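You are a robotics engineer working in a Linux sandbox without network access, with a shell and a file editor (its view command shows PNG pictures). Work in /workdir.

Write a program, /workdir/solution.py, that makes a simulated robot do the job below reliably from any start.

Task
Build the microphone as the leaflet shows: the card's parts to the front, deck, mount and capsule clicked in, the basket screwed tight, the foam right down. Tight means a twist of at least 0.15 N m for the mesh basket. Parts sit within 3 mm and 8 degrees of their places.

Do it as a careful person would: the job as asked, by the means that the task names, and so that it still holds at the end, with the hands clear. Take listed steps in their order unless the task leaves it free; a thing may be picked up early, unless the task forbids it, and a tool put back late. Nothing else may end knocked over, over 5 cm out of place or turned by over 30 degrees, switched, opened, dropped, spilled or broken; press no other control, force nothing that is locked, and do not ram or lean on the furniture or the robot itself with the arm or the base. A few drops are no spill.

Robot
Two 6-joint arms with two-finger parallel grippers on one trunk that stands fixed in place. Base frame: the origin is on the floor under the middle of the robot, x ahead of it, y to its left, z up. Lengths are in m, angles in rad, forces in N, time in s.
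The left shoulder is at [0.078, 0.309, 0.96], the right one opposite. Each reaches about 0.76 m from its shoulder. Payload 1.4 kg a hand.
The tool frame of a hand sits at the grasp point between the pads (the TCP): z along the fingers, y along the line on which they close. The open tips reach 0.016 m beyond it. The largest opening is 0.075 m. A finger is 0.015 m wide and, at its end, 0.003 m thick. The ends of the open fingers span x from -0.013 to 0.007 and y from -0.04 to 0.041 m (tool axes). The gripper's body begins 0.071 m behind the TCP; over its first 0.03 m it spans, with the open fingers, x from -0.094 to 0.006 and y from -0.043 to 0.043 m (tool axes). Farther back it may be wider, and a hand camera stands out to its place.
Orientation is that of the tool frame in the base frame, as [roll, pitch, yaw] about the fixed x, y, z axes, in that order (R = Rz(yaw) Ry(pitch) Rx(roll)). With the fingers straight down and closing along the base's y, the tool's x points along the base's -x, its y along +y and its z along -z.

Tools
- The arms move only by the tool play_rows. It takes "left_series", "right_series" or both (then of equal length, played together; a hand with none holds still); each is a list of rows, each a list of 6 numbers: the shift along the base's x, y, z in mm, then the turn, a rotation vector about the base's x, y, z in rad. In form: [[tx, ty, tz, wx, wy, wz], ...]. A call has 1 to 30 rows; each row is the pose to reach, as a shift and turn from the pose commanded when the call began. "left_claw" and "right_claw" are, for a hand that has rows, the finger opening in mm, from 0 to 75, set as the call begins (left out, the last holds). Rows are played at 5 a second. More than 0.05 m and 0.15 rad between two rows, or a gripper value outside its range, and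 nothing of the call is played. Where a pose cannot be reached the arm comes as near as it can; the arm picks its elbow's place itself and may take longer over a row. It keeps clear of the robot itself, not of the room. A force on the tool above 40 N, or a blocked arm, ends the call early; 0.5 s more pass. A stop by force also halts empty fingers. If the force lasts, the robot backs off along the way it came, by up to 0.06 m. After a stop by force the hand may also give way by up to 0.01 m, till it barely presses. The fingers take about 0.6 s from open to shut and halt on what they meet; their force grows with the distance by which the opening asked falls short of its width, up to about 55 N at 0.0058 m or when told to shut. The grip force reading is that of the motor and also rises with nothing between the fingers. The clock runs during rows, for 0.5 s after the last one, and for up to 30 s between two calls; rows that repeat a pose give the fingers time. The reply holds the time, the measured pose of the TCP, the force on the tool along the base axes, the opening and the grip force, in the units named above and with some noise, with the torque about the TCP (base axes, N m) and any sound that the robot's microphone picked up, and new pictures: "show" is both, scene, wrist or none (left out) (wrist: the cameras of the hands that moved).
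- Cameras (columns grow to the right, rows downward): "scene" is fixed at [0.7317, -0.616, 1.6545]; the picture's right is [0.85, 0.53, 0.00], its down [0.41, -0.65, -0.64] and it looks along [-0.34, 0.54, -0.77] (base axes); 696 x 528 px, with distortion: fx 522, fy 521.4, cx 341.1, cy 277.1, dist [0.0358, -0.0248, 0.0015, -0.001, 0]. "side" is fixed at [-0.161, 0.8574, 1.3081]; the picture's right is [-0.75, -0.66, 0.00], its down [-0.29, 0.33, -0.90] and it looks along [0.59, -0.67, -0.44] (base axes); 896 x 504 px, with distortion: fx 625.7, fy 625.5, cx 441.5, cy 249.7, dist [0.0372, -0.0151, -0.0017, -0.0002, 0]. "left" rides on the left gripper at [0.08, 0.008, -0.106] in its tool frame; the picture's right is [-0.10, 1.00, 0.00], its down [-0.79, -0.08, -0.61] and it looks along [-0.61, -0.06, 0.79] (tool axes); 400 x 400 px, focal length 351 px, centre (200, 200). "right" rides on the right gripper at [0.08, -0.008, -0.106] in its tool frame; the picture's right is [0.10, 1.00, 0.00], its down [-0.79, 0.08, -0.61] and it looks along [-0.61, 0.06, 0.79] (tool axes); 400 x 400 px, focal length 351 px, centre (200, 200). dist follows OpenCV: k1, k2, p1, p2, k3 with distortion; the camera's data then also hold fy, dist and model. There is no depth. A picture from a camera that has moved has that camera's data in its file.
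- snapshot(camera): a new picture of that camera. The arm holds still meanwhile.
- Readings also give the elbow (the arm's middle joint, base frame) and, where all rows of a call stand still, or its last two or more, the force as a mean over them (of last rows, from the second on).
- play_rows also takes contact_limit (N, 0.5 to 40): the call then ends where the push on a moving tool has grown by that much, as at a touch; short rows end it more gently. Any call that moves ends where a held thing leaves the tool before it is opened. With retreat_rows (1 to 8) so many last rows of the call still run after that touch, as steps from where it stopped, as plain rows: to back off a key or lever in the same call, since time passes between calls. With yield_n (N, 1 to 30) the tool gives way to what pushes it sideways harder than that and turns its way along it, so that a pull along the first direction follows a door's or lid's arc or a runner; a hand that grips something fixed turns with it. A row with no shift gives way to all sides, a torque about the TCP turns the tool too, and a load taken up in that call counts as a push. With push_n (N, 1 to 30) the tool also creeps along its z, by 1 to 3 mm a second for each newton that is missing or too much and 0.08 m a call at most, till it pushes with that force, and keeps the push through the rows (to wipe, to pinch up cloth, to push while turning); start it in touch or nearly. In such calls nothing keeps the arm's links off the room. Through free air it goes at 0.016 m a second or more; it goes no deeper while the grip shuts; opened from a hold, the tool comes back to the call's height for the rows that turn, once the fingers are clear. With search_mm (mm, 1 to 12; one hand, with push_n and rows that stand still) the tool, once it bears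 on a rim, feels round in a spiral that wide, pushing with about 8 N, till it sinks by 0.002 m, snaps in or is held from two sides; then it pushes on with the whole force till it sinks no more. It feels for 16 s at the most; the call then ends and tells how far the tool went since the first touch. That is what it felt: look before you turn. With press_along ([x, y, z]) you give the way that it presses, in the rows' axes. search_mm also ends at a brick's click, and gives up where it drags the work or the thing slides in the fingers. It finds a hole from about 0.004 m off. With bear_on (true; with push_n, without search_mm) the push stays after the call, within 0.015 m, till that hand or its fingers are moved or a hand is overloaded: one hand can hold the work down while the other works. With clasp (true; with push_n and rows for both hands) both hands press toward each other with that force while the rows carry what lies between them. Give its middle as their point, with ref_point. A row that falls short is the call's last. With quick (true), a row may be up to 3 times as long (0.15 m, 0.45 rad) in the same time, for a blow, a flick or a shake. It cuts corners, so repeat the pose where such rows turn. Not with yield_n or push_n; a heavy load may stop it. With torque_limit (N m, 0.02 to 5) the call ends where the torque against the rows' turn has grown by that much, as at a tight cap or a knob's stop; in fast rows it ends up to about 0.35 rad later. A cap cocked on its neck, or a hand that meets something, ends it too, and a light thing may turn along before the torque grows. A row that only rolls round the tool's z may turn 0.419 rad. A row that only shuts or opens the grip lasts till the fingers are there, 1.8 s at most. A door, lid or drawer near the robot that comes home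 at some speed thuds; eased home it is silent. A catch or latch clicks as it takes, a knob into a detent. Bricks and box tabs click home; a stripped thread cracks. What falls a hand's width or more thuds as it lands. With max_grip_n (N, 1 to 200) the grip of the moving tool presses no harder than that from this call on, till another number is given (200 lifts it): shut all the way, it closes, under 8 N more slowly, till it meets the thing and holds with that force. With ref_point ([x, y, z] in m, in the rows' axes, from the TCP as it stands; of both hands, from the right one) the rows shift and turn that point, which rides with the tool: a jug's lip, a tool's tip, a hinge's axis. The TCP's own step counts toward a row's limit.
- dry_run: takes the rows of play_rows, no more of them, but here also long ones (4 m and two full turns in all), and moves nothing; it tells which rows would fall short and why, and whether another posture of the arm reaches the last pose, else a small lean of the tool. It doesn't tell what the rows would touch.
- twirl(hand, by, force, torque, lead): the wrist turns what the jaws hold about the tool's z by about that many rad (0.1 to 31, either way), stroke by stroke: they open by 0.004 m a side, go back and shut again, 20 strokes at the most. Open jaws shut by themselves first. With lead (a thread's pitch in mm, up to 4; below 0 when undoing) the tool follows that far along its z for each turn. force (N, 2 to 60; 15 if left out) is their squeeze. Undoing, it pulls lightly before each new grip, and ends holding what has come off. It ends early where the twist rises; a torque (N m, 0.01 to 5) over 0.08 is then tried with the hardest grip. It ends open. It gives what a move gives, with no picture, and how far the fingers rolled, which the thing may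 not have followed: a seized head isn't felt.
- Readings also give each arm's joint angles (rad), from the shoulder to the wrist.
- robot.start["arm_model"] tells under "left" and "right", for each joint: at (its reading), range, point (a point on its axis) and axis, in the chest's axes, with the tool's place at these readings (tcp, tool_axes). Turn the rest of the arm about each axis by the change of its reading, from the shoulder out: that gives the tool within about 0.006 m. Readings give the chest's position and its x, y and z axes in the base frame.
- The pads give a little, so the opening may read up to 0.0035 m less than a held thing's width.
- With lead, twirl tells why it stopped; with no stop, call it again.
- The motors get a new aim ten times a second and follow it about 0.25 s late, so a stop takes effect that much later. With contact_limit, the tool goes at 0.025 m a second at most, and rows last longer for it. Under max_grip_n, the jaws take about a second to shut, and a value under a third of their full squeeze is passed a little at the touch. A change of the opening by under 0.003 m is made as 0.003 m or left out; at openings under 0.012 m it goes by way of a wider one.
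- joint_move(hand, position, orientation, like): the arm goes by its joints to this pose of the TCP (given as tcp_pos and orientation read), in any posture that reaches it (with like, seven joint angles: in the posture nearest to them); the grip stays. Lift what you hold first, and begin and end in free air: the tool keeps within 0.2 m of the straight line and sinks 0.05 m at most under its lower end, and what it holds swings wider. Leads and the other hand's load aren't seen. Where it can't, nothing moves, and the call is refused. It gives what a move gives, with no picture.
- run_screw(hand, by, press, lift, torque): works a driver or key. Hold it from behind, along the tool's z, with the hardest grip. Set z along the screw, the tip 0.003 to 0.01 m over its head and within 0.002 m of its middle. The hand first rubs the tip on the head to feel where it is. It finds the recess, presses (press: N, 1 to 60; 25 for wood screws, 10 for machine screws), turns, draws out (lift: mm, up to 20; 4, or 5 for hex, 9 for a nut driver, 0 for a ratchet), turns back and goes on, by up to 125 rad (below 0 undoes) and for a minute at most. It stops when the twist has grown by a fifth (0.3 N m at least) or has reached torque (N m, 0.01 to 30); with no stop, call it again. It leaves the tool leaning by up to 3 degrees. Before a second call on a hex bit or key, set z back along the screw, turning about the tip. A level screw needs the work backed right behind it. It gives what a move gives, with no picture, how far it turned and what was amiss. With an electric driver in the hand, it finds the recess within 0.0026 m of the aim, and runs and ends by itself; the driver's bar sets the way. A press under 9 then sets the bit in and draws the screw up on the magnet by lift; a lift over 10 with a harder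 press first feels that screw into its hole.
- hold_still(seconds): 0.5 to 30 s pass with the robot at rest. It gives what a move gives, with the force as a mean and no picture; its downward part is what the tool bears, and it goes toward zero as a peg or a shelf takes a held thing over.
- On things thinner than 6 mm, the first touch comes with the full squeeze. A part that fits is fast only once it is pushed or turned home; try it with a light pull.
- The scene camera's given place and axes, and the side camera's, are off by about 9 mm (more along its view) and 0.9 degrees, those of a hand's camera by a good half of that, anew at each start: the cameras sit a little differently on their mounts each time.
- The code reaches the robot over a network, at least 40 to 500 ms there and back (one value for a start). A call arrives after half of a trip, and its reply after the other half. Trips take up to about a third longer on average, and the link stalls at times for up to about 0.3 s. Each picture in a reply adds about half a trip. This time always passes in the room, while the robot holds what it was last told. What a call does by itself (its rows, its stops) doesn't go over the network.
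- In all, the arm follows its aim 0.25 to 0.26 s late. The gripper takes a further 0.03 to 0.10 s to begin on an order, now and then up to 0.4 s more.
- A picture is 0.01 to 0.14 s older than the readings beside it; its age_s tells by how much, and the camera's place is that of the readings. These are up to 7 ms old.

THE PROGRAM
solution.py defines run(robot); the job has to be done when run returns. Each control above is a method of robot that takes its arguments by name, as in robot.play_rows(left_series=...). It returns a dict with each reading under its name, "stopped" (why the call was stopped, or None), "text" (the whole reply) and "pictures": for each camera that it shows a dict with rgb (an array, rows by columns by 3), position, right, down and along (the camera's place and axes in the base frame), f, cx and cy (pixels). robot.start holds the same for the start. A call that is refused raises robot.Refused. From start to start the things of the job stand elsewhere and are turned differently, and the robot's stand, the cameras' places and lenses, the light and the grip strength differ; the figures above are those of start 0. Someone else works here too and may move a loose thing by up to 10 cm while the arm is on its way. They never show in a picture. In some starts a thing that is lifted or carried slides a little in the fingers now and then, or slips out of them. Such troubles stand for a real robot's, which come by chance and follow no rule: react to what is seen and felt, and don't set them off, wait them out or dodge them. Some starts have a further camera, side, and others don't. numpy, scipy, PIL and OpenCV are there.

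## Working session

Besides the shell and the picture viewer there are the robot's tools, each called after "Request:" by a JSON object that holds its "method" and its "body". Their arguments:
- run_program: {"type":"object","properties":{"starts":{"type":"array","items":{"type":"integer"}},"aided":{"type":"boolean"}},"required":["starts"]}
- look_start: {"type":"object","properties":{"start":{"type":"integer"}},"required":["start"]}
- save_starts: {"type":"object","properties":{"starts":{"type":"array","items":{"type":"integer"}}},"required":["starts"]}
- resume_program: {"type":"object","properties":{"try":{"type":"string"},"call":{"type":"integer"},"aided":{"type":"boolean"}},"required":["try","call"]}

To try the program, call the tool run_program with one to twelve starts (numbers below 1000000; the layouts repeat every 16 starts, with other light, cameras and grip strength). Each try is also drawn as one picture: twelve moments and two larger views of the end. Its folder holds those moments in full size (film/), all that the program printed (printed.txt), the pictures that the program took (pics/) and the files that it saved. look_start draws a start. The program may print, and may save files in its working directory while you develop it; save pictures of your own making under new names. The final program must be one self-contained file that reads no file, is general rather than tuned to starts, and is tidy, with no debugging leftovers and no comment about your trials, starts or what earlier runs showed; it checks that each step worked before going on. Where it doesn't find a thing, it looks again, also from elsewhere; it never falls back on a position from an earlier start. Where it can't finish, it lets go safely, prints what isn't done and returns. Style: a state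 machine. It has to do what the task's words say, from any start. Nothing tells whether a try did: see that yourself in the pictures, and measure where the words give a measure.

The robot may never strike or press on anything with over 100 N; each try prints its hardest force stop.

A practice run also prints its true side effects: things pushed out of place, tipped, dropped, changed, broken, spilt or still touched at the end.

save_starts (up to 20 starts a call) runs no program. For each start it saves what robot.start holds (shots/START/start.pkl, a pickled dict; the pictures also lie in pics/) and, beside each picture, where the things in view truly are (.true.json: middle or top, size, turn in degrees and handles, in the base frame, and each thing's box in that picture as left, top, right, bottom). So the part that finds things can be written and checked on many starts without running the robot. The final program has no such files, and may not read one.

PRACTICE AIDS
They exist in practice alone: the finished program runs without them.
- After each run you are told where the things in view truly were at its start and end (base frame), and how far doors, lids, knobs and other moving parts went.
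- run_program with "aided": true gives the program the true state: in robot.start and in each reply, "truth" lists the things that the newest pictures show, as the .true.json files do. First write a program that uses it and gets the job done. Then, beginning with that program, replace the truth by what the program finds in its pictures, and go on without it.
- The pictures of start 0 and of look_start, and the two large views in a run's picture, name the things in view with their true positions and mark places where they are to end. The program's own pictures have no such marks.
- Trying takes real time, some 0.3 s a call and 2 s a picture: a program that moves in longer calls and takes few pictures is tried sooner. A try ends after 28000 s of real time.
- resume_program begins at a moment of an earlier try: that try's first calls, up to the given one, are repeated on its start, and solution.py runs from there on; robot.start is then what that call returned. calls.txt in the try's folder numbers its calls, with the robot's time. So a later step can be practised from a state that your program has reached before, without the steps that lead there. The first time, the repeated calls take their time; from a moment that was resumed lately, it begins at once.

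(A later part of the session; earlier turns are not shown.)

```bash
cd /workdir && cat src/md_job.py src/m9_choose.py
```

```text
# ----------------------------------------------------------------------------- the job

MOST_TROUBLES, MOST_MOVES, MOST_MISSES, MOST_PUSHES, MOST_DARING = 12, 16, 2, 4, 2
SEATED = 0.0022


class State(enum.Enum):
    SURVEY = "survey"
    LOCATE = "locate"
    CHOOSE = "choose"
    TAKE = "take"
    SET_DOWN = "set_down"
    INSERT = "insert"
    CHECK = "check"
    PUSH_HOME = "push_home"
    TIGHTEN = "tighten"
    NEXT_PART = "next_part"
    RECOVER = "recover"
    FINISH = "finish"
    GIVE_UP = "give_up"


class Job:
    """The state machine. Each state is a method that does one step, checks it and returns the next state."""

    def __init__(self, robot):
        self.robot, self.rig = robot, Rig(robot)
        self.bench = Bench(self.rig)
        self.hands = Hands(self.bench)
        self.scout, self.fitter = Scout(self.hands), Fitter(self.hands)
        self.screwer = Screwer(self.fitter, next(part for part in self.bench.parts if part.shape is BASKET))
        self.to_do = list(self.bench.parts)
        self.site = self.move = self.aim = None
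        self.counts = collections.Counter()

    @property
    def part(self):
        return self.to_do[0]

    def run(self, state=State.SURVEY):
        while state:
            try:
                state = getattr(self, state.value)()
            except (Trouble, self.robot.Refused) as trouble:
                print(f"{state.value}: {trouble}")
                state = self.after(state, trouble)
        print(self.outcome())

    def outcome(self):
        if self.to_do:
            return "Not done: " + ", ".join(part.name for part in self.to_do) + "."
        if self.bench.open_clips(self.bench.parts[-1]) > 0:
            return "Not done: all parts are on, but a clip has come open."
        return "The microphone is built."

    def after(self, state, trouble):
        """The state that deals with a trouble."""
        if isinstance(trouble, Lost):
            self.bench.lose(trouble.part)
        elif state in (State.TAKE, State.SET_DOWN, State.INSERT):
            self.bench.failures.append((self.move.arm.hand, self.aim))
            self.counts["misses"] += 1
            if state is State.TAKE and not self.move.arm.held:
                self.bench.lose(self.part)
        self.counts["troubles"] += 1
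        if state in (State.FINISH, State.GIVE_UP):
            return state if self.counts["troubles"] < MOST_TROUBLES + 3 else None
        return State.RECOVER if self.counts["troubles"] <= MOST_TROUBLES else State.GIVE_UP

    def survey(self):
        for arm in self.rig.arms.values():
            self.rig.synchronise(arm)
        self.bench.lost = self.scout.survey()
        return State.LOCATE

    def locate(self):
        for part in list(self.bench.lost):
            self.scout.locate(part)
            self.bench.lost.remove(part)
        return State.CHOOSE

    def choose(self):
        part, bench = self.part, self.bench
        if not bench.holder(part):
            if part.is_guided():
                return State.CHECK
            if part.shape is MOUNT and abs(part.pose[2, 2]) < 0.7:
                self.scout.tell_ends(part)
        if part is not bench.foot:
            bench.built = bench.beneath(part)
        self.counts["moves"] += 1
        if part is bench.foot and self.site is None:
            self.site = Chooser(bench, part).building_site()
        for daring in range(MOST_DARING + 1):
            chooser = Chooser(bench, part, daring)
            if part is bench.foot:
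                self.move = chooser.toward(self.site) if self.counts["moves"] < 6 else None
            else:
                start_afresh = chooser.holder and self.counts["misses"] >= MOST_MISSES
                self.move = None if start_afresh or self.counts["moves"] > MOST_MOVES else chooser.next_move()
            if not self.move and chooser.holder:
                self.move = chooser.putting_down()
            if self.move:
                return State.TAKE
            if part is bench.foot and not chooser.holder:
                return State.NEXT_PART
        if not bench.holder(part):
            bench.lose(part)
        raise Trouble(f"no hand has a way to move the {part.name}")

    def take(self):
        arm = self.move.arm
        self.aim = self.part.pose @ inverse(self.move.turn) @ self.move.hold
        if arm.held:
            arm.grip = arm.grip @ inverse(self.move.turn)
        else:
            self.hands.take(self.part, self.move)
            self.counts["misses"] = 0
            self.hands.lift(arm)
        return State.INSERT if self.move.goal is None else State.SET_DOWN

    def set_down(self):
        self.aim = self.move.goal @ self.move.hold
        self.hands.put(self.move.arm, self.move.goal)
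        return State.CHOOSE

    def insert(self):
        self.aim = self.part.home() @ self.move.hold
        self.fitter.insert(self.move.arm, self.move.through)
        return State.CHECK

    def check(self):
        part = self.part
        self.fitter.measure(part, self.scout.face(part))
        if part not in self.bench.built:
            self.bench.built.append(part)
        clipped = self.bench.open_clips(part) <= 0
        if part.shape is BASKET and not (self.counts["tight"] and clipped):
            return State.TIGHTEN if part.rise() < part.engaged + SEATED else State.PUSH_HOME
        return State.NEXT_PART if part.rise() < SEATED and (clipped or not part.click) else State.PUSH_HOME

    def push_home(self):
        part = self.part
        self.counts["pushes"] += 1
        if self.counts["pushes"] > MOST_PUSHES:
            return State.GIVE_UP
        move = Chooser(self.bench, part).straight_home(part.turns[:1]) if part.squeeze else None
        if move:
            self.hands.take(part, move)
            self.fitter.push_home(move.arm)
            self.hands.let_go(move.arm)
        else:
            self.fitter.tamp(part)
        return State.CHECK

    def tighten(self):
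        self.screwer.tighten()
        self.counts["tight"] = 1
        return State.CHECK

    def next_part(self):
        self.to_do.pop(0)
        self.counts.clear()
        self.bench.failures.clear()
        return State.CHOOSE if self.to_do else State.FINISH

    def recover(self):
        for arm in self.rig.arms.values():
            self.hands.come_clear(arm)
        return State.SURVEY if self.bench.foot.pose is None else State.LOCATE

    def finish(self):
        for arm in self.rig.arms.values():
            self.hands.park(arm)

    def give_up(self):
        for arm in self.rig.arms.values():
            self.hands.come_clear(arm)
            if arm.held:
                self.hands.lay_down(arm)
        return State.FINISH


def run(robot):
    Job(robot).run()


# ----------------------------------------------------------------------------- choosing holds

LOOKING_OPENING, SPARE_OPENING, RELEASE_OPENING = 0.018, 0.007, 0.008
STANDOFF, LIFT, HOVER = 0.05, 0.04, 0.012
STROKE_STEP, STROKE_OPENING, TAMPING_OPENING = 0.1, 0.014, 0.008


def backed_off(tools, distance):
    """Tool poses drawn away from a part, half upward and half backward."""
    return shifted(tools, unit(Z - tools[..., :3, 2]) * distance)


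def lean(tools):
    """How far the fingers point away from straight down."""
    return np.arccos(np.clip(-tools[..., 2, 2], -1, 1))


class Transfer(NamedTuple):
    """An arm, a hold on a part, and where the part goes with it: to a goal on the mat, or else home.

    The hold is given for the part after one of its turns. With through it can press the part right in.
    """
    cost: float
    arm: Arm
    hold: np.ndarray
    width: float
    goal: np.ndarray = None
    turn: np.ndarray = np.eye(4)
    through: bool = False


def cheapest(moves):
    return min((move for move in moves if np.isfinite(move.cost)), key=lambda move: move.cost, default=None)


class Chooser:
    """Finds the arm and the hold for a part's next move; a part in a hand keeps both.

    With daring it uses up so many of the safety margins round the things and at the ends of the joints' ranges.
    """

    def __init__(self, bench, part, daring=0):
        self.bench, self.part, self.blocks = bench, part, bench.blocks([part])
        self.bystanders = bench.bystanders(part)
        self.holder = bench.holder(part)
        self.arms, self.holds = list(bench.rig.arms.values()), part.holds
        self.least_gap = (-0.003 if self.holder else 0.0008) - 0.0025 * daring
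        self.least_room = (0.02 if self.holder else 0.08) / (1 + daring)
        if self.holder:
            self.arms = [self.holder]
            self.holds = Holds(inverse(self.holder.grip)[None], np.array([self.holder.opening]), np.zeros(1))

    def _rate(self, arm, stages, wanted):
        """What it costs to pass through the stages, each a table of tool poses by hold with the fingers' play."""
        solved = [arm.solve(tools) for tools, _ in stages]
        room = np.min([room for _, room in solved], 0)
        failures = self.bench.failures_near(arm, stages[0][0])
        usable = wanted & (room > self.least_room) & (failures < 3)
        gap, berth = np.full((2, *room.shape), 0.02)
        for (q, _), (_, play) in zip(solved, stages):
            for width in np.unique(self.holds.widths):
                rows = usable & (self.holds.widths == width)
                if rows.any():
                    space = Space(arm, self.blocks, opening=min(width + play, WIDE_OPEN))
                    gap[rows] = np.minimum(gap[rows], space.clearance(q[rows]))
                    rows &= gap > self.least_gap
                    berth[rows] = np.minimum(berth[rows], space.gap(q[rows], self.bystanders))
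            usable &= gap > self.least_gap
        cramp = 0.002 / (np.maximum(gap, 0) + 0.002) - 2000 * np.minimum(gap, 0) + 0.01 / np.maximum(berth, 0.001)
        return np.where(usable, 0.12 / np.maximum(room, 0.02) + cramp + 4 * failures, np.inf)

    def _give(self, arm, tools, force):
        """How far the arm gives under a force along the part's axis, as a share of what the robot puts up with."""
        if not force:
            return np.zeros(tools.shape[:-2])
        return force * compliance(arm.solve(tools)[0], inverse(self.holds.poses)[:, :3, 3]) / MOST_GIVE

    def resting(self, arm, poses, wanted=True):
        """Costs of taking the part up from these poses, or of putting it down there, by pose and hold."""
        tools = poses[:, None] @ self.holds.poses
        stages = [(tools, SPARE_OPENING), (backed_off(tools, 0.012), SPARE_OPENING),
                  (backed_off(tools, 0.028), SPARE_OPENING), (backed_off(tools, STANDOFF), LOOKING_OPENING),
                  (shifted(tools, Z * LIFT), 0)]
        give = self._give(arm, tools, HOISTING * self.part.weight)
        return self._rate(arm, stages, wanted & (give < 1)) + self.holds.penalties + 0.5 * (1 + tools[..., 2, 2]) + 2 * give ** 2

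    def taking(self, arm):
        return np.zeros(1) if self.holder else self.resting(arm, self.part.pose[None])[0]

    def homing(self, arm, turns, wanted=True):
        """Costs of bringing the part to its home, by turn and hold, and which of them can press it right in."""
        part = self.part
        tools = (part.home() @ turns)[:, None] @ self.holds.poses
        upright = wanted & ((turns[:, None] @ self.holds.poses)[..., 2, 3] > part.shape.centre[2] - 0.014)
        give, costs = self._give(arm, tools, part.click), []
        for rise, allowed in ((0, upright & (lean(tools) < (0.55 if part.click else 0.75))), (part.engaged, upright)):
            low = shifted(tools, Z * rise)
            stages = [(low, 0), (low, RELEASE_OPENING), (backed_off(low, 0.04), RELEASE_OPENING),
                      (shifted(tools, Z * (part.mouths[0] + HOVER)), 0)]
            costs.append(self._rate(arm, stages, allowed) + 1.5 * np.minimum(lean(tools), 0.8) ** 2)
        through = np.isfinite(costs[0])
        return np.where(through, costs[0] + 1.5 * give ** 2, costs[1] + 5), through

    def straight_home(self, turns=None):
        turns, moves = self.part.turns if turns is None else turns, []
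        for arm in self.arms:
            taking = self.taking(arm)
            costs, through = self.homing(arm, turns, np.isfinite(taking))
            turn, hold = np.unravel_index((costs + taking).argmin(), costs.shape)
            moves.append(Transfer(costs[turn, hold] + taking[hold], arm, turns[turn] @ self.holds.poses[hold],
                                  self.holds.widths[hold], None, turns[turn], through[turn, hold]))
        return cheapest(moves)

    def to_one_of(self, poses, costs):
        """The cheapest way to put the part down in one of these poses, which have costs of their own."""
        moves = []
        for arm in self.arms if len(poses) else ():
            taking = self.taking(arm)
            total = self.resting(arm, poses, np.isfinite(taking) & np.isfinite(costs)[:, None]) + taking + costs[:, None]
            goal, hold = np.unravel_index(total.argmin(), total.shape)
            moves.append(Transfer(total[goal, hold], arm, self.holds.poses[hold], self.holds.widths[hold], poses[goal]))
        return cheapest(moves)

    def room_at(self, poses):
        """How far the part would stay from the things round it, in each of these poses on the mat."""
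        raised = np.maximum(transform(poses, self.part.skin), [-1, -1, MAT + 0.004])
        return np.min([block.distance(raised).min(-1) for block in self.blocks if block.top() > MAT + 0.003], 0)

    def spots(self):
        """The part's ways of lying, each at a few places on the mat that are well apart and have room for it."""
        x, y = grid(np.linspace(-0.06, 0.06, 5), np.linspace(-0.24, 0.24, 25))
        places = frame(transform(self.bench.board, np.c_[x, y, 0 * x]))
        chosen = []
        for attitude in attitudes(self.part, self.part.rests):
            options = places @ attitude
            corners = transform(inverse(self.bench.board) @ options, self.part.skin)
            merit = np.minimum(self.room_at(options), 0.04) - 0.1 * norm(places[:, :2, 3] - (0.35, 0))
            merit[(self.room_at(options) < 0.012) | (np.abs(corners[..., :2]) > MAT_HALF).any((1, 2))] = -np.inf
            for _ in range(8):
                if np.isfinite(merit.max()):
                    chosen.append(options[merit.argmax()])
                    merit[norm(options[:, :3, 3] - chosen[-1][:3, 3]) < 0.05] = -np.inf
        return np.reshape(chosen, (-1, 4, 4))

    def by_way_of_the_mat(self):
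        """A move to a pose on the mat from which the part can go straight home, or else to a roomier one."""
        part, poses = self.part, self.spots()
        if not part.round:
            poses = (poses[:, None] @ part.turns).reshape(-1, 4, 4)
        onward = 30 + 10 * norm(poses[:, :2, 3] - (0.35, 0))
        for arm in self.arms if len(poses) else ():
            homing = self.homing(arm, part.turns)[0].min(0)
            onward = np.minimum(onward, (self.resting(arm, poses, np.isfinite(homing)) + homing).min(1))
        return self.to_one_of(poses, onward + 2.0 * (poses[:, 2, 2] > 0.9) * (part.shape is MOUNT))

    def putting_down(self):
        """A move of the held part to a near place on the mat."""
        poses = (self.spots()[:, None] @ self.part.turns).reshape(-1, 4, 4)
        return self.to_one_of(poses, 5 * norm(poses[:, :3, 3] - self.holder.pose()[:3, 3]))

    def next_move(self):
        return self.straight_home() or self.by_way_of_the_mat()

    def tamping(self):
        """The arm and the tool pose that have the fingertips' front edges on the middle of the part's top."""
        part, options = self.part, []
        azimuth, tilt = grid(ALL_ROUND if part.round else ACROSS_WIDTH, np.radians(np.arange(15, 61, 5)))
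        top = part.shape.corners[:, 2].max()
        tools = part.pose @ hold_poses(azimuth, tilt, TIP_HALF * np.cos(tilt), top + TIP_HALF * np.sin(tilt))
        for arm in self.arms:
            q, room = arm.solve(shifted(tools, Z * np.array([0.03, 0, -part.rise()])[:, None, None]))
            gaps = Space(arm, self.blocks, opening=TAMPING_OPENING).clearance(q.reshape(-1, 6)).reshape(room.shape)
            costs = np.where((room.min(0) > 0.05) & (gaps.min(0) > 0.001), tilt + 0.05 / room.min(0), np.inf)
            options.append((costs.min(), arm, tools[costs.argmin()]))
        cost, arm, tool = min(options, key=lambda option: option[0])
        if np.isinf(cost):
            raise Trouble(f"no hand can push the {part.name}")
        return arm, tool

    def screwing_stroke(self):
        """The arm and the tool poses, relative to the part's place, for the longest clockwise stroke round it."""
        place, best = self.part.pose[:3, 3], (0.5, None, None)
        for arm, tilt in itertools.product(self.arms, np.radians(np.arange(15, 46, 5))):
            azimuths = heading(place - SHOULDER[arm.hand]) + np.arange(12, -13, -1) * STROKE_STEP
            tilts = np.full(len(azimuths), tilt)
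            holds = hold_poses(azimuths, tilts, 0.013 * np.tan(tilts - 0.2), 0.027)
            q, room = arm.solve(shifted(holds, place))
            gaps = Space(arm, self.blocks, opening=self.holds.widths[0] + STROKE_OPENING).clearance(q)
            calm = np.abs(np.gradient(q[:, 1:4], axis=0)).max(1) < 0.65 * STROKE_STEP
            runs = itertools.groupby(range(len(q)), (calm & (room > 0.18) & (gaps > 0.01)).__getitem__)
            run = max((list(run) for usable, run in runs if usable), key=len, default=[])
            if len(run) > 3:
                best = max(best, (len(run) * STROKE_STEP - 1.3 * tilt + 1.2, arm, holds[run]), key=lambda option: option[0])
        return best[1:]

    def _awkwardness(self, poses):
        """How badly the foot would stand in these poses, for the arms' reach and for room."""
        far = norm(poses[..., None, :2, 3] - np.array([SHOULDER[hand][:2] for hand in HANDS]))
        return 25 * far.max(-1) + 10 * far.min(-1) + 25 * np.maximum(0.03 - self.room_at(poses), 0)

    def _rehearse(self, foot_pose):
        """How many parts would have no way home, with the foot in this pose."""
        parts, stuck = self.bench.parts, 0
        poses = [part.pose for part in parts]
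        self.part.pose = foot_pose
        for part in parts[1:]:
            move = Chooser(self.bench, part).next_move()
            stuck += 1 if move is None else 0.3 * (move.cost > 30)
            part.pose = part.home()
        for part, pose in zip(parts, poses):
            part.pose = pose
        return stuck

    def building_site(self):
        """The pose of the foot at which the arms work best: near them, and turned to suit the way the card lies."""
        yaw = -np.pi / 2 if self.bench.parts[1].pose[2, 2] > 0.9 else np.pi / 2
        x, y = grid(np.linspace(-0.035, 0.035, 6), np.linspace(-0.1, 0.1, 15))
        poses = self.bench.board @ frame(np.c_[x, y, 0 * x], about(Z, yaw))
        poses = poses[self.room_at(poses) > 0.009]
        poses = np.vstack([poses, frame(self.part.pose[None, :3, 3], self.bench.board[:3, :3] @ about(Z, yaw))])
        tried = []
        for pose in distinct(poses[np.argsort(self._awkwardness(poses))], self.part.turns, ORIGIN, 0.025, 1, 5):
            tried.append((self._rehearse(pose), pose))
            if not tried[-1][0]:
                break
        return min(tried, key=lambda option: option[0])[1]

    def toward(self, site):
        """A move of the foot that brings it nearer to a pose; None if it is near enough or no move helps."""
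        def remoteness(poses):
            return 40 * norm(poses[..., :2, 3] - site[:2, 3]) + 4 * np.abs(heading((inverse(site) @ poses)[..., :2, 0]))

        x, y, yaw = grid((-0.02, 0, 0.02), (-0.03, 0, 0.03), np.radians(np.arange(-120, 121, 15)))
        poses = nudged(site, np.c_[x, y, 0 * x, 0 * x, 0 * x, yaw])
        gains = remoteness(self.part.pose) - remoteness(poses)
        roomy = (self.room_at(poses) > 0.009) | ((x == 0) & (y == 0))
        on_board = (np.abs(transform(inverse(self.bench.board), poses[:, :3, 3])[:, 0]) < 0.045) | ((x == 0) & (y == 0))
        return self.to_one_of(poses, np.where((gains > 0.8) & roomy & on_board, -gains, np.inf))
```

```bash
cd /workdir && awk '$1>=335 && $1<=470' runs/052_start93/trace.txt | cut -c1-220
```

```text
337 CHECK capsule t898
341   ex T capsule 99/88/109 80/95/30 0/0/0 97/94/92 68/79/219 62/88/37 d[ 1.2  0.1 -0.1 -0.2 -1.3  0.4] off[-0.3 -1.8  0. ][-0.8  0.1  1.8] TRUE xy[0. 0.] z153 yaw-180 tilt0
341 NEXT_PART capsule t909
341 CHOOSE basket t909
341   move left cost8.8 w45 lean60 through=False goal=None
341 TAKE basket t909
344   ends -0.17
344   ex  basket 81/70/186 d[-0.4 -0.7 -0.1  0.   0.  -1.5] 
357   taken w44.1/45.0 dev[-0.4  0.6  0.2]
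358 INSERT basket t946
360 TROUBLE the other hand finds no place to look from
360 RECOVER basket t957
362   ex  basket 79/87/174 d[ 2.2  0.1  3.3 -0.2  5.3  0.5] off[ 0.5 -2.2 65.8][-3.6 -3.3  0.1] TRUE xy[-3. -3.] z197 yaw165 tilt178
363 LOCATE basket t964
363 CHOOSE basket t964
363   move left cost12.3 w44 lean54 through=False goal=None
363 TAKE basket t964
363 INSERT basket t964
364 TROUBLE the other hand finds no place to look from
364 RECOVER basket t966
366   ex  basket 68/83/167 d[ 2.7 -0.2  2.5  0.2  4.3  0.3] off[ 2.9 -1.6 68.4][-3.1 -2.8  0.1] TRUE xy[-4. -1.] z198 yaw165 tilt175
367 LOCATE basket t974
367 CHOOSE basket t974
367   move left cost2.2 w44 lean50 through=False goal=(array([471.2,  77.7, 791.9]), array([-5. ,  8.7,  0. ]))
367 TAKE basket t974
367 SET_DOWN basket t974
371   ex  basket 97/73/158 d[-1.1 -0.6 -1.9  0.6  0.4  0.1] 
377   ex  basket 96/69/169 d[ 3.5 -5.8 -0.4  0.2  0.1  0.5] 
377 CHOOSE basket t1002
377   move left cost12.7 w45 lean70 through=False goal=None
377 TAKE basket t1002
380   ends -1.65
380 TROUBLE the basket is the other way round
380 RECOVER basket t1009
383 LOCATE basket t1019
397   ends -6.88
397   find basket agr0.94 odds0.82 n20621 at[460.7  97.  791.9] up[ 5.1 -8.6  0.3] err[ 5.7  2.  -0.1]
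397 CHOOSE basket t1065
397   move left cost8.7 w45 lean90 through=False goal=None
397 TAKE basket t1065
402   ex  basket 91/90/280 d[-0.3  0.  -0.   0.1  0.   0.4] 
414   taken w44.2/45.0 dev[0.  1.1 0. ]
415 INSERT basket t1112
420   ex  basket 87/82/414 82/85/208 0/0/0 99/95/106 76/84/173 43/95/28 95/91/144 d[-0.2 -0.1 -0.5  0.   0.8 -0. ] off[ 0.7  2.  65. ][ 1.5 -1.1 -0. ] TRUE xy[-1. -1.] z201 yaw47 tilt2
426   ex  basket 85/80/411 82/85/211 0/0/0 99/95/104 80/83/176 42/93/26 92/87/156 d[-0.  -0.   0.1 -0.   0.4 -0.1] off[-0.4  1.1 63. ][-0.1  0.7 -0. ] TRUE xy[-2. -1.] z200 yaw46 tilt1
432   ex  basket 87/81/415 86/85/214 0/0/0 99/95/102 77/83/172 56/90/27 85/86/163 d[-0.  -0.   0.1 -0.   0.1 -0.1] off[ 0.5 -0.2 63. ][-0.5  0.6 -0. ] TRUE xy[ 0. -1.] z200 yaw46 tilt1
433     sink 53 h53.4
437     lower 12 h10.8
444   ex  basket 89/81/356 82/85/208 0/0/0 97/90/178 82/81/246 0/0/0 0/0/0 d[ 0.2  0.1 -0.7  0.3 -0.6  0.2] off[-0.2 -0.9  8.6][-0.8  0.9 -0. ] TRUE xy[1. 0.] z146 yaw46 tilt1
453   ex  basket 88/80/371 87/85/215 0/0/0 99/92/177 83/81/248 0/0/0 0/0/0 d[ 0.1  0.  -0.2  0.2  0.1  0. ] off[-0.4 -0.1  9.7][-0.2  1.2 -0. ] TRUE xy[0. 0.] z147 yaw46 tilt1
454     sink 6 h5.0
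454     lower 6 h5.0
457 CHECK basket t1204
462   ex T basket 99/89/153 0/0/0 0/0/0 98/94/58 92/83/101 0/0/0 0/0/0 d[-0.2 -0.6 -0.8 -0.3  0.5 -0.1] off[0.1 0.8 4.1][0.7 0.8 0. ] TRUE xy[0. 0.] z141 yaw46 tilt0
462 TIGHTEN basket t1224
465   ex T basket 96/77/213 0/0/0 0/0/0 84/55/19 85/87/60 0/0/0 0/0/0 d[ 0.9  0.1  0.1 -0.1 -0.3 -0. ] off[0.7 0.4 4.1][0.4 1.  0. ] TRUE xy[0. 0.] z141 yaw46 tilt0
```

```bash
cd /workdir && head -n 30 runs/052_start93/trace.txt | cut -c1-220; grep -h "ends" runs/05*/trace.txt | awk '{print $3}' | sort -n | tr '\n' ' '; cat src/m8_bench.py
```

```text
0 SURVEY foot t0
31   calibrate 0.65 [424.3  47.6 769. ]
31   leaflet 0.77 [416.8 621.7 760. ]
31   find foam agr0.37 odds1.74 n30204 at[ 314.7 -168.2  797.3] up[-2.8 -9.6 -0.2] err[ 4.7 -0.2 -1.7]
31   find tube agr0.88 odds1.99 n9092 at[410.5 392.2 783.3] up[  0.7 -10.   -0. ] err[ 5.5  1.2 -1.7]
31   find foot agr0.86 odds1.34 n48813 at[448.6  25.8 833.5] up[-0. -0. 10.] err[5.6 1.8 0.5]
31   find card agr0.80 odds2.18 n8084 at[399.2 124.1 773.7] up[-4.5  8.6 -2.4] err[ 6.2  2.1 -0.3]
31   ends -0.11
31   find basket agr0.87 odds1.02 n21853 at[489.2 -64.4 791.9] up[-9.9  1.7 -0. ] err[ 1.2  3.6 -0.1]
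31   find deck agr0.91 odds1.23 n5319 at[482.3 262.2 779.5] up[-0. -0. 10.] err[ 5.3  2.2 -0.5]
31   find capsule agr0.92 odds0.92 n3958 at[380.8 -82.8 793.9] up[-0.1 -0.  10. ] err[ 5.8  2.2 -0.1]
31   marks [89.5  0. ]
31   find mount agr0.93 odds1.70 n1749 at[377.2 267.4 783.4] up[-0. -0. 10.] err[5.2 2.4 0.4]
31 LOCATE foot t92
43   find foam agr0.74 odds1.84 n24664 at[ 316.1 -166.4  799.3] up[-3.   0.4  9.5] err[6.1 1.6 0.3]
43 CHOOSE foot t162
43   move left cost-5.6 w37 lean20 through=False goal=(array([389.7,   4.4, 769. ]), array([ 0., -0., 10.]))
43 TAKE foot t162
48   ex  foot 94/75/469 d[-0.3 -0.  -0.  -0.1  0.2 -0.5] 
59   taken w37.0/36.8 dev[ 0.   0.1 -0. ]
60 SET_DOWN foot t218
67   ex  foot 91/81/547 d[ 1.4 -0.5 -0.1  0.  -0.  -0.2] 
67 CHOOSE foot t236
67 NEXT_PART foot t236
67 CHOOSE card t236
67   move left cost10.6 w32 lean100 through=False goal=(array([379.1, 133.6, 787.2]), array([-4.9, -8.4, -2.4]))
67 TAKE card t236
71   ex  card 90/85/114 d[-0.4 -0.4 -0.3  0.   0.  -0.6] 
78   taken w31.3/32.0 dev[-0.  -0.9  0.2]
79 SET_DOWN card t269
-6.88 -6.21 -1.65 -0.17 -0.11 0.18 0.19 0.21 0.29 0.46 0.47 0.47 0.48 

# ----------------------------------------------------------------------------- the bench

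UNSEEN_ROOM = [TABLE_TOP, box_between((0.29, -1, 0), (1.2, 1, 0.9)),
               box_between((0.38, 0.15, 0), (1.2, 1, 1.03)), box_between((0.38, -1, 0), (1.2, -0.4, 1.03))]
BOARD_HULL = [brick(100, 280, (-50, 0)), brick(7, 21, (0, 30)).moved(frame(RACK_PLACE)),
              brick(9, 12, (0, 11.6)).moved(frame(HOLDER_PLACE))]
LEAFLET_HULL = [brick((-8, 4), 213, (-3, 310)).moved(frame((-0.0965, 0, 0), about(Y, 0.52))), brick((-40, 88), 128, (0, 210))]
IN_HAND = np.array([0.003, 0.0005, 0.003, 0.03, 0.08, 0.03])
IN_PLACE = np.array([0.0003, 0.0003, 0.0004, 0.004, 0.004, 0.01])
SEATING = np.array([0.0007, 0.0007, 0.004, 0.03, 0.03, 0.03])
FOOT_SLIDE = np.array([0.002, 0.002, 0.0002, 0.002, 0.002, 0.03])
FROM_AFAR, FROM_NEAR = (14, 7, 4, 2.5), (7, 4, 2.5)
GOOD_CALIBRATION = 0.42


class Match(NamedTuple):
    """How well the pictures bear out a thing's edges and its colours, from 0 to 1, and how many edge points show."""
    edges: float
    points: int
    colours: float

    @property
    def quality(self):
        return self.edges ** 0.5 * self.colours ** 0.25

    def merit(self):
        return self.edges ** 2 * np.sqrt(self.colours * self.points)


def commonest_colour(rgb):
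    """The mean of those pixels whose hue is the commonest."""
    hue = np.log((rgb[:, ::2] + 4.0) / (rgb[:, 1:2] + 4.0))
    alike = np.ones(len(rgb), bool)
    for reach in (0.2, 0.12, 0.08, 0.06, 0.06):
        off = norm(hue - np.median(hue[alike], 0))
        alike = off <= max(reach, off.min())
    return rgb[alike].mean(0)


def colour_agreement(views, things):
    """For each thing, how well the pixels that should show it suit its materials."""
    pixels = COARSE_PIXELS[1::2, 1::2].reshape(-1, 2)
    sums, counts = np.zeros((2, len(things)))
    for view in views:
        _, thing, material, _ = cast(view.rays(pixels), scene_in(view, things))
        hit = thing >= 0
        sums += np.bincount(thing[hit], view.likeness(material[hit], pixels[hit, None], True)[:, 0], len(things))
        counts += np.bincount(thing[hit], minlength=len(things))
    return sums / np.maximum(counts, 1)


class Bench:
    """What is known about the things on the bench, kept up to date from the hands' cameras."""

    def __init__(self, rig):
        self.rig = rig
        self.tint = {hand: MAT_COLOUR for hand in HANDS}
        self.board = self.leaflet = None
        self.furniture = UNSEEN_ROOM
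        self.parts = kit()
        self.foot = self.parts[0]
        self.built = [self.foot]
        self.lost = []
        self.failures = []

    def holder(self, part):
        return next((arm for arm in self.rig.arms.values() if arm.held is part), None)

    def standing(self, without=()):
        """The parts whose places are known and that no hand holds."""
        return [p for p in self.parts if p.pose is not None and p not in without and not self.holder(p)]

    def beneath(self, part):
        """The built parts other than this one."""
        return [other for other in self.built if other is not part]

    def open_clips(self, part):
        """How many of the clips from the foot up to this part have not caught."""
        return sum(bool(other.click) for other in self.parts[:self.parts.index(part) + 1]) - self.rig.clips()

    def microphone(self):
        """All that is built, as one part in the foot's frame."""
        whole = copy.copy(self.foot)
        whole.shape = Shape(*(Solid(MATERIALS[solid.material], transform(inverse(whole.pose) @ part.pose, solid.corners))
                              for part in self.built for solid in part.shape.solids))
        return whole

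    def place(self, part, pose):
        """Note a part's pose; the foot takes along what is built on it."""
        for other in self.built[1:] if part is self.foot else ():
            other.pose = rigid(pose @ inverse(part.pose) @ other.pose)
        part.pose = pose

    def lose(self, part):
        if part not in self.lost:
            self.lost.append(part)

    def blocks(self, without=()):
        """All that is in the way, with room for the lost parts wherever they may have got to."""
        blocks = [block.moved(part.pose) for part in self.standing(without) for block in part.hull]
        for part in (part for part in self.lost if part not in without):
            top = max(p.pose[2, 3] + 2 * p.shape.radius for p in self.built) if part is self.foot else MAT + 0.08
            blocks.append(box_between((*(part.pose[:2, 3] - 0.13), TABLE), (*(part.pose[:2, 3] + 0.13), top)))
        return self.furniture + blocks

    def bystanders(self, part):
        """The blocks of all that a hand has no business to come close to while it moves a part."""
        loose_parts = self.standing([part, *self.built])
        return self.furniture[2:] + [block.moved(other.pose) for other in loose_parts for block in other.hull]

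    def failures_near(self, arm, tools):
        """How many attempts of this arm have gone wrong with its tool in much the same poses."""
        return sum((hand == arm.hand) & (norm((tools - tool)[..., :2, 3]) < 0.015)
                   & ((tools[..., :3, :3] * tool[:3, :3]).sum((-1, -2)) > 1 + 2 * np.cos(0.27)) for hand, tool in self.failures)

    @staticmethod
    def load(arm):
        return arm.held.balls(arm.grip) if arm.held else None

    def body(self, arm, q=None):
        """Balls that cover an arm with what it holds."""
        balls = [finger_balls(arm.opening)[::4], finger_balls(WIDE_OPEN)[::3], hand_balls(arm)]
        balls += [self.load(arm)] * bool(arm.held)
        return placed_balls(arm, arm.joints() if q is None else q, np.vstack(balls))

    def space(self, arm, without=()):
        return Space(arm, self.blocks(without), self.body(self.rig.other(arm)), load=self.load(arm))

    def fixtures(self):
        things = [fixed(self.board, BOARD), fixed(self.board @ frame(RACK_PLACE), RACK),
                  fixed(self.board @ frame(HOLDER_PLACE), HOLDER)]
        return things if self.leaflet is None else [*things, fixed(self.leaflet, LEAFLET)]

    def finder(self, views, wanted, others=()):
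        """A finder for the wanted parts among all that is known."""
        known = self.standing(wanted)
        shelves = [BOARD_HULL[0].moved(self.board)] + [p.hull[0].moved(p.pose) for p in known if p is self.foot]
        return Finder(views, [*self.fixtures(), *others, *(fixed(part.pose, part.shape) for part in known)], shelves)

    def views(self, *arms):
        """New views from these arms, and the stances of both."""
        pictures = self.rig.photograph(*arms)
        stances = {arm: Stance(arm) for arm in self.rig.arms.values()}
        return [View(stances[arm], pictures[arm.hand], self.tint[arm.hand]) for arm in arms], stances

    def find_tints(self, sights):
        """Take the colour that the mat has in each camera, half in the shade, as that camera's tint."""
        pixels = np.transpose(grid(np.arange(4, 400, 8), np.arange(4, LOWEST_ROW, 8)))
        for hand in HANDS:
            own = [(view, things) for view, things, _ in sights if view.stance.arm.hand == hand]
            mat = np.vstack([view.rgb[pixels[:, 1], pixels[:, 0]][cast(view.rays(pixels), scene_in(view, things))[2] == 1]
                             for view, things in own])
            self.tint[hand] = commonest_colour(mat) * HALF_SHADE if len(mat) > 100 else MAT_COLOUR
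            for view, _ in own:
                view.balance(self.tint[hand])

    def calibrate(self, views):
        """Find the mat, and from it and the fingers the arms' errors. Returns the fit and how well it matched."""
        board = loose(find_board(views), BOARD, [0.04, 0.04, 0, 0, 0, 0.08])
        unknowns = [u for view in views for u in view.stance.unknowns] + board.unknowns
        sights = [(view, [board, *view.fingers], []) for view in views]
        Fit([(view, [board], []) for view in views], unknowns, (120, 70))
        for _ in range(4):
            self.find_tints(sights)
            Fit(sights, unknowns, (50, 40, 25, 25))
            self.find_tints(sights)
            fit = Fit(sights, unknowns, (14, 14, 9, 6, 4, 3, 2.5))
            matches = {arm: np.median([[fit.agreement(thing, view)[0] for thing in things]
                                       for view, things, _ in sights if view.stance.arm is arm], 0).min()
                       for arm in self.rig.arms.values()}
            if min(matches.values()) > GOOD_CALIBRATION:
                break
            min(matches, key=matches.get).errors.value[12:15] = RANDOM.normal(size=3) * ARM_ERROR_SPREAD[12:15]
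        self.board = rigid(board.pose())
        return fit, min(matches.values())

    def steady(self, views):
        """Correct the places of these views by the mat."""
        board, *fixtures = self.fixtures()
        Fit([(view, [board, *view.fingers], fixtures) for view in views],
            [u for view in views for u in view.stance.unknowns], FROM_NEAR)
        return views

    def placings(self, stances, spreads):
        """Every part as a thing to fit: in a hand, on the foot, or at rest; spreads gives their freedom."""
        foot_shift = Unknown(spreads.get(self.foot, FOOT_SLIDE))
        things = {}
        for part in self.parts:
            arm = self.holder(part)
            if arm:
                things[part] = stances[arm].carrying(lambda x, grip=arm.grip: small_motion(x) @ grip,
                                                     [Unknown(spreads.get(part, IN_HAND))], part.shape)
            elif part.pose is not None:
                spread = np.zeros(6) if part is self.foot else spreads.get(part, IN_PLACE)
                own = loose(part.pose, part.shape, spread, pivot=part.shape.centre)
                things[part] = own if part not in self.built else Placed(
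                    lambda x, y, place=own.place, foot=self.foot.pose: nudged(foot, x) @ inverse(foot) @ place(y),
                    [foot_shift, *own.unknowns], part.shape)
        return things

    def _match(self, views, stances, parts, spreads, stages):
        """Fit these parts to the views. Returns their matches, the fit, and all parts as fitted things."""
        things = self.placings(stances, spreads)
        board, *fixtures = self.fixtures()
        matched, looking = [things[part] for part in parts], [view.stance for view in views]
        hiding = fixtures + [thing for part, thing in things.items() if part not in parts]
        hiding += [finger for stance in stances.values() if stance not in looking for finger in stance.fingers()]
        traced = [*matched, board, *(finger for view in views for finger in view.fingers)]
        fit = Fit([(view, traced, hiding) for view in views], [u for thing in looking + matched for u in thing.unknowns], stages)
        colours = colour_agreement(views, traced + hiding)
        return {part: Match(*fit.agreement(thing), colour) for part, thing, colour in zip(parts, matched, colours)}, fit, things

    def _suppose(self, part, pose, stances):
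        arm = self.holder(part)
        if arm:
            arm.grip = rigid(inverse(stances[arm].pose()) @ pose)
        else:
            part.pose = rigid(pose)

    def examine(self, arms, parts, spreads=None, stages=FROM_AFAR, trials=()):
        """Look from these arms and correct the poses of these parts. Returns how well each one matched.

        trials are further poses in which the first part may be.
        """
        views, stances = self.views(*arms)
        outcomes = [self._match(views, stances, parts, spreads or {}, stages)]
        if len(trials):
            finder = self.finder(views, parts[:1], [finger for stance in stances.values() for finger in stance.fingers()])
            for pose in finder.likeliest(parts[0], trials):
                self._suppose(parts[0], pose, stances)
                outcomes.append(self._match(views, stances, parts, spreads or {}, stages))
        merits = [matches[parts[0]].merit() for matches, _, _ in outcomes]
        matches, fit, things = outcomes[np.argmax([1.1 * merits[0], *merits[1:]])]
        fit.apply()
        for arm in arms:
            arm.trim = small_motion(stances[arm].unknowns[1].value)
        for part, thing in things.items():
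            self._suppose(part, thing.pose(), stances)
        part, pose = parts[0], things[parts[0]].pose()
        if part.ends and matches[part].quality > 0.7 and part.ends.evidence(views, [*self.fixtures(), *things.values()], pose) < -0.5:
            self._suppose(part, pose @ part.ends.flip, stances)
            raise Trouble(f"the {part.name} is the other way round")
        return matches
```

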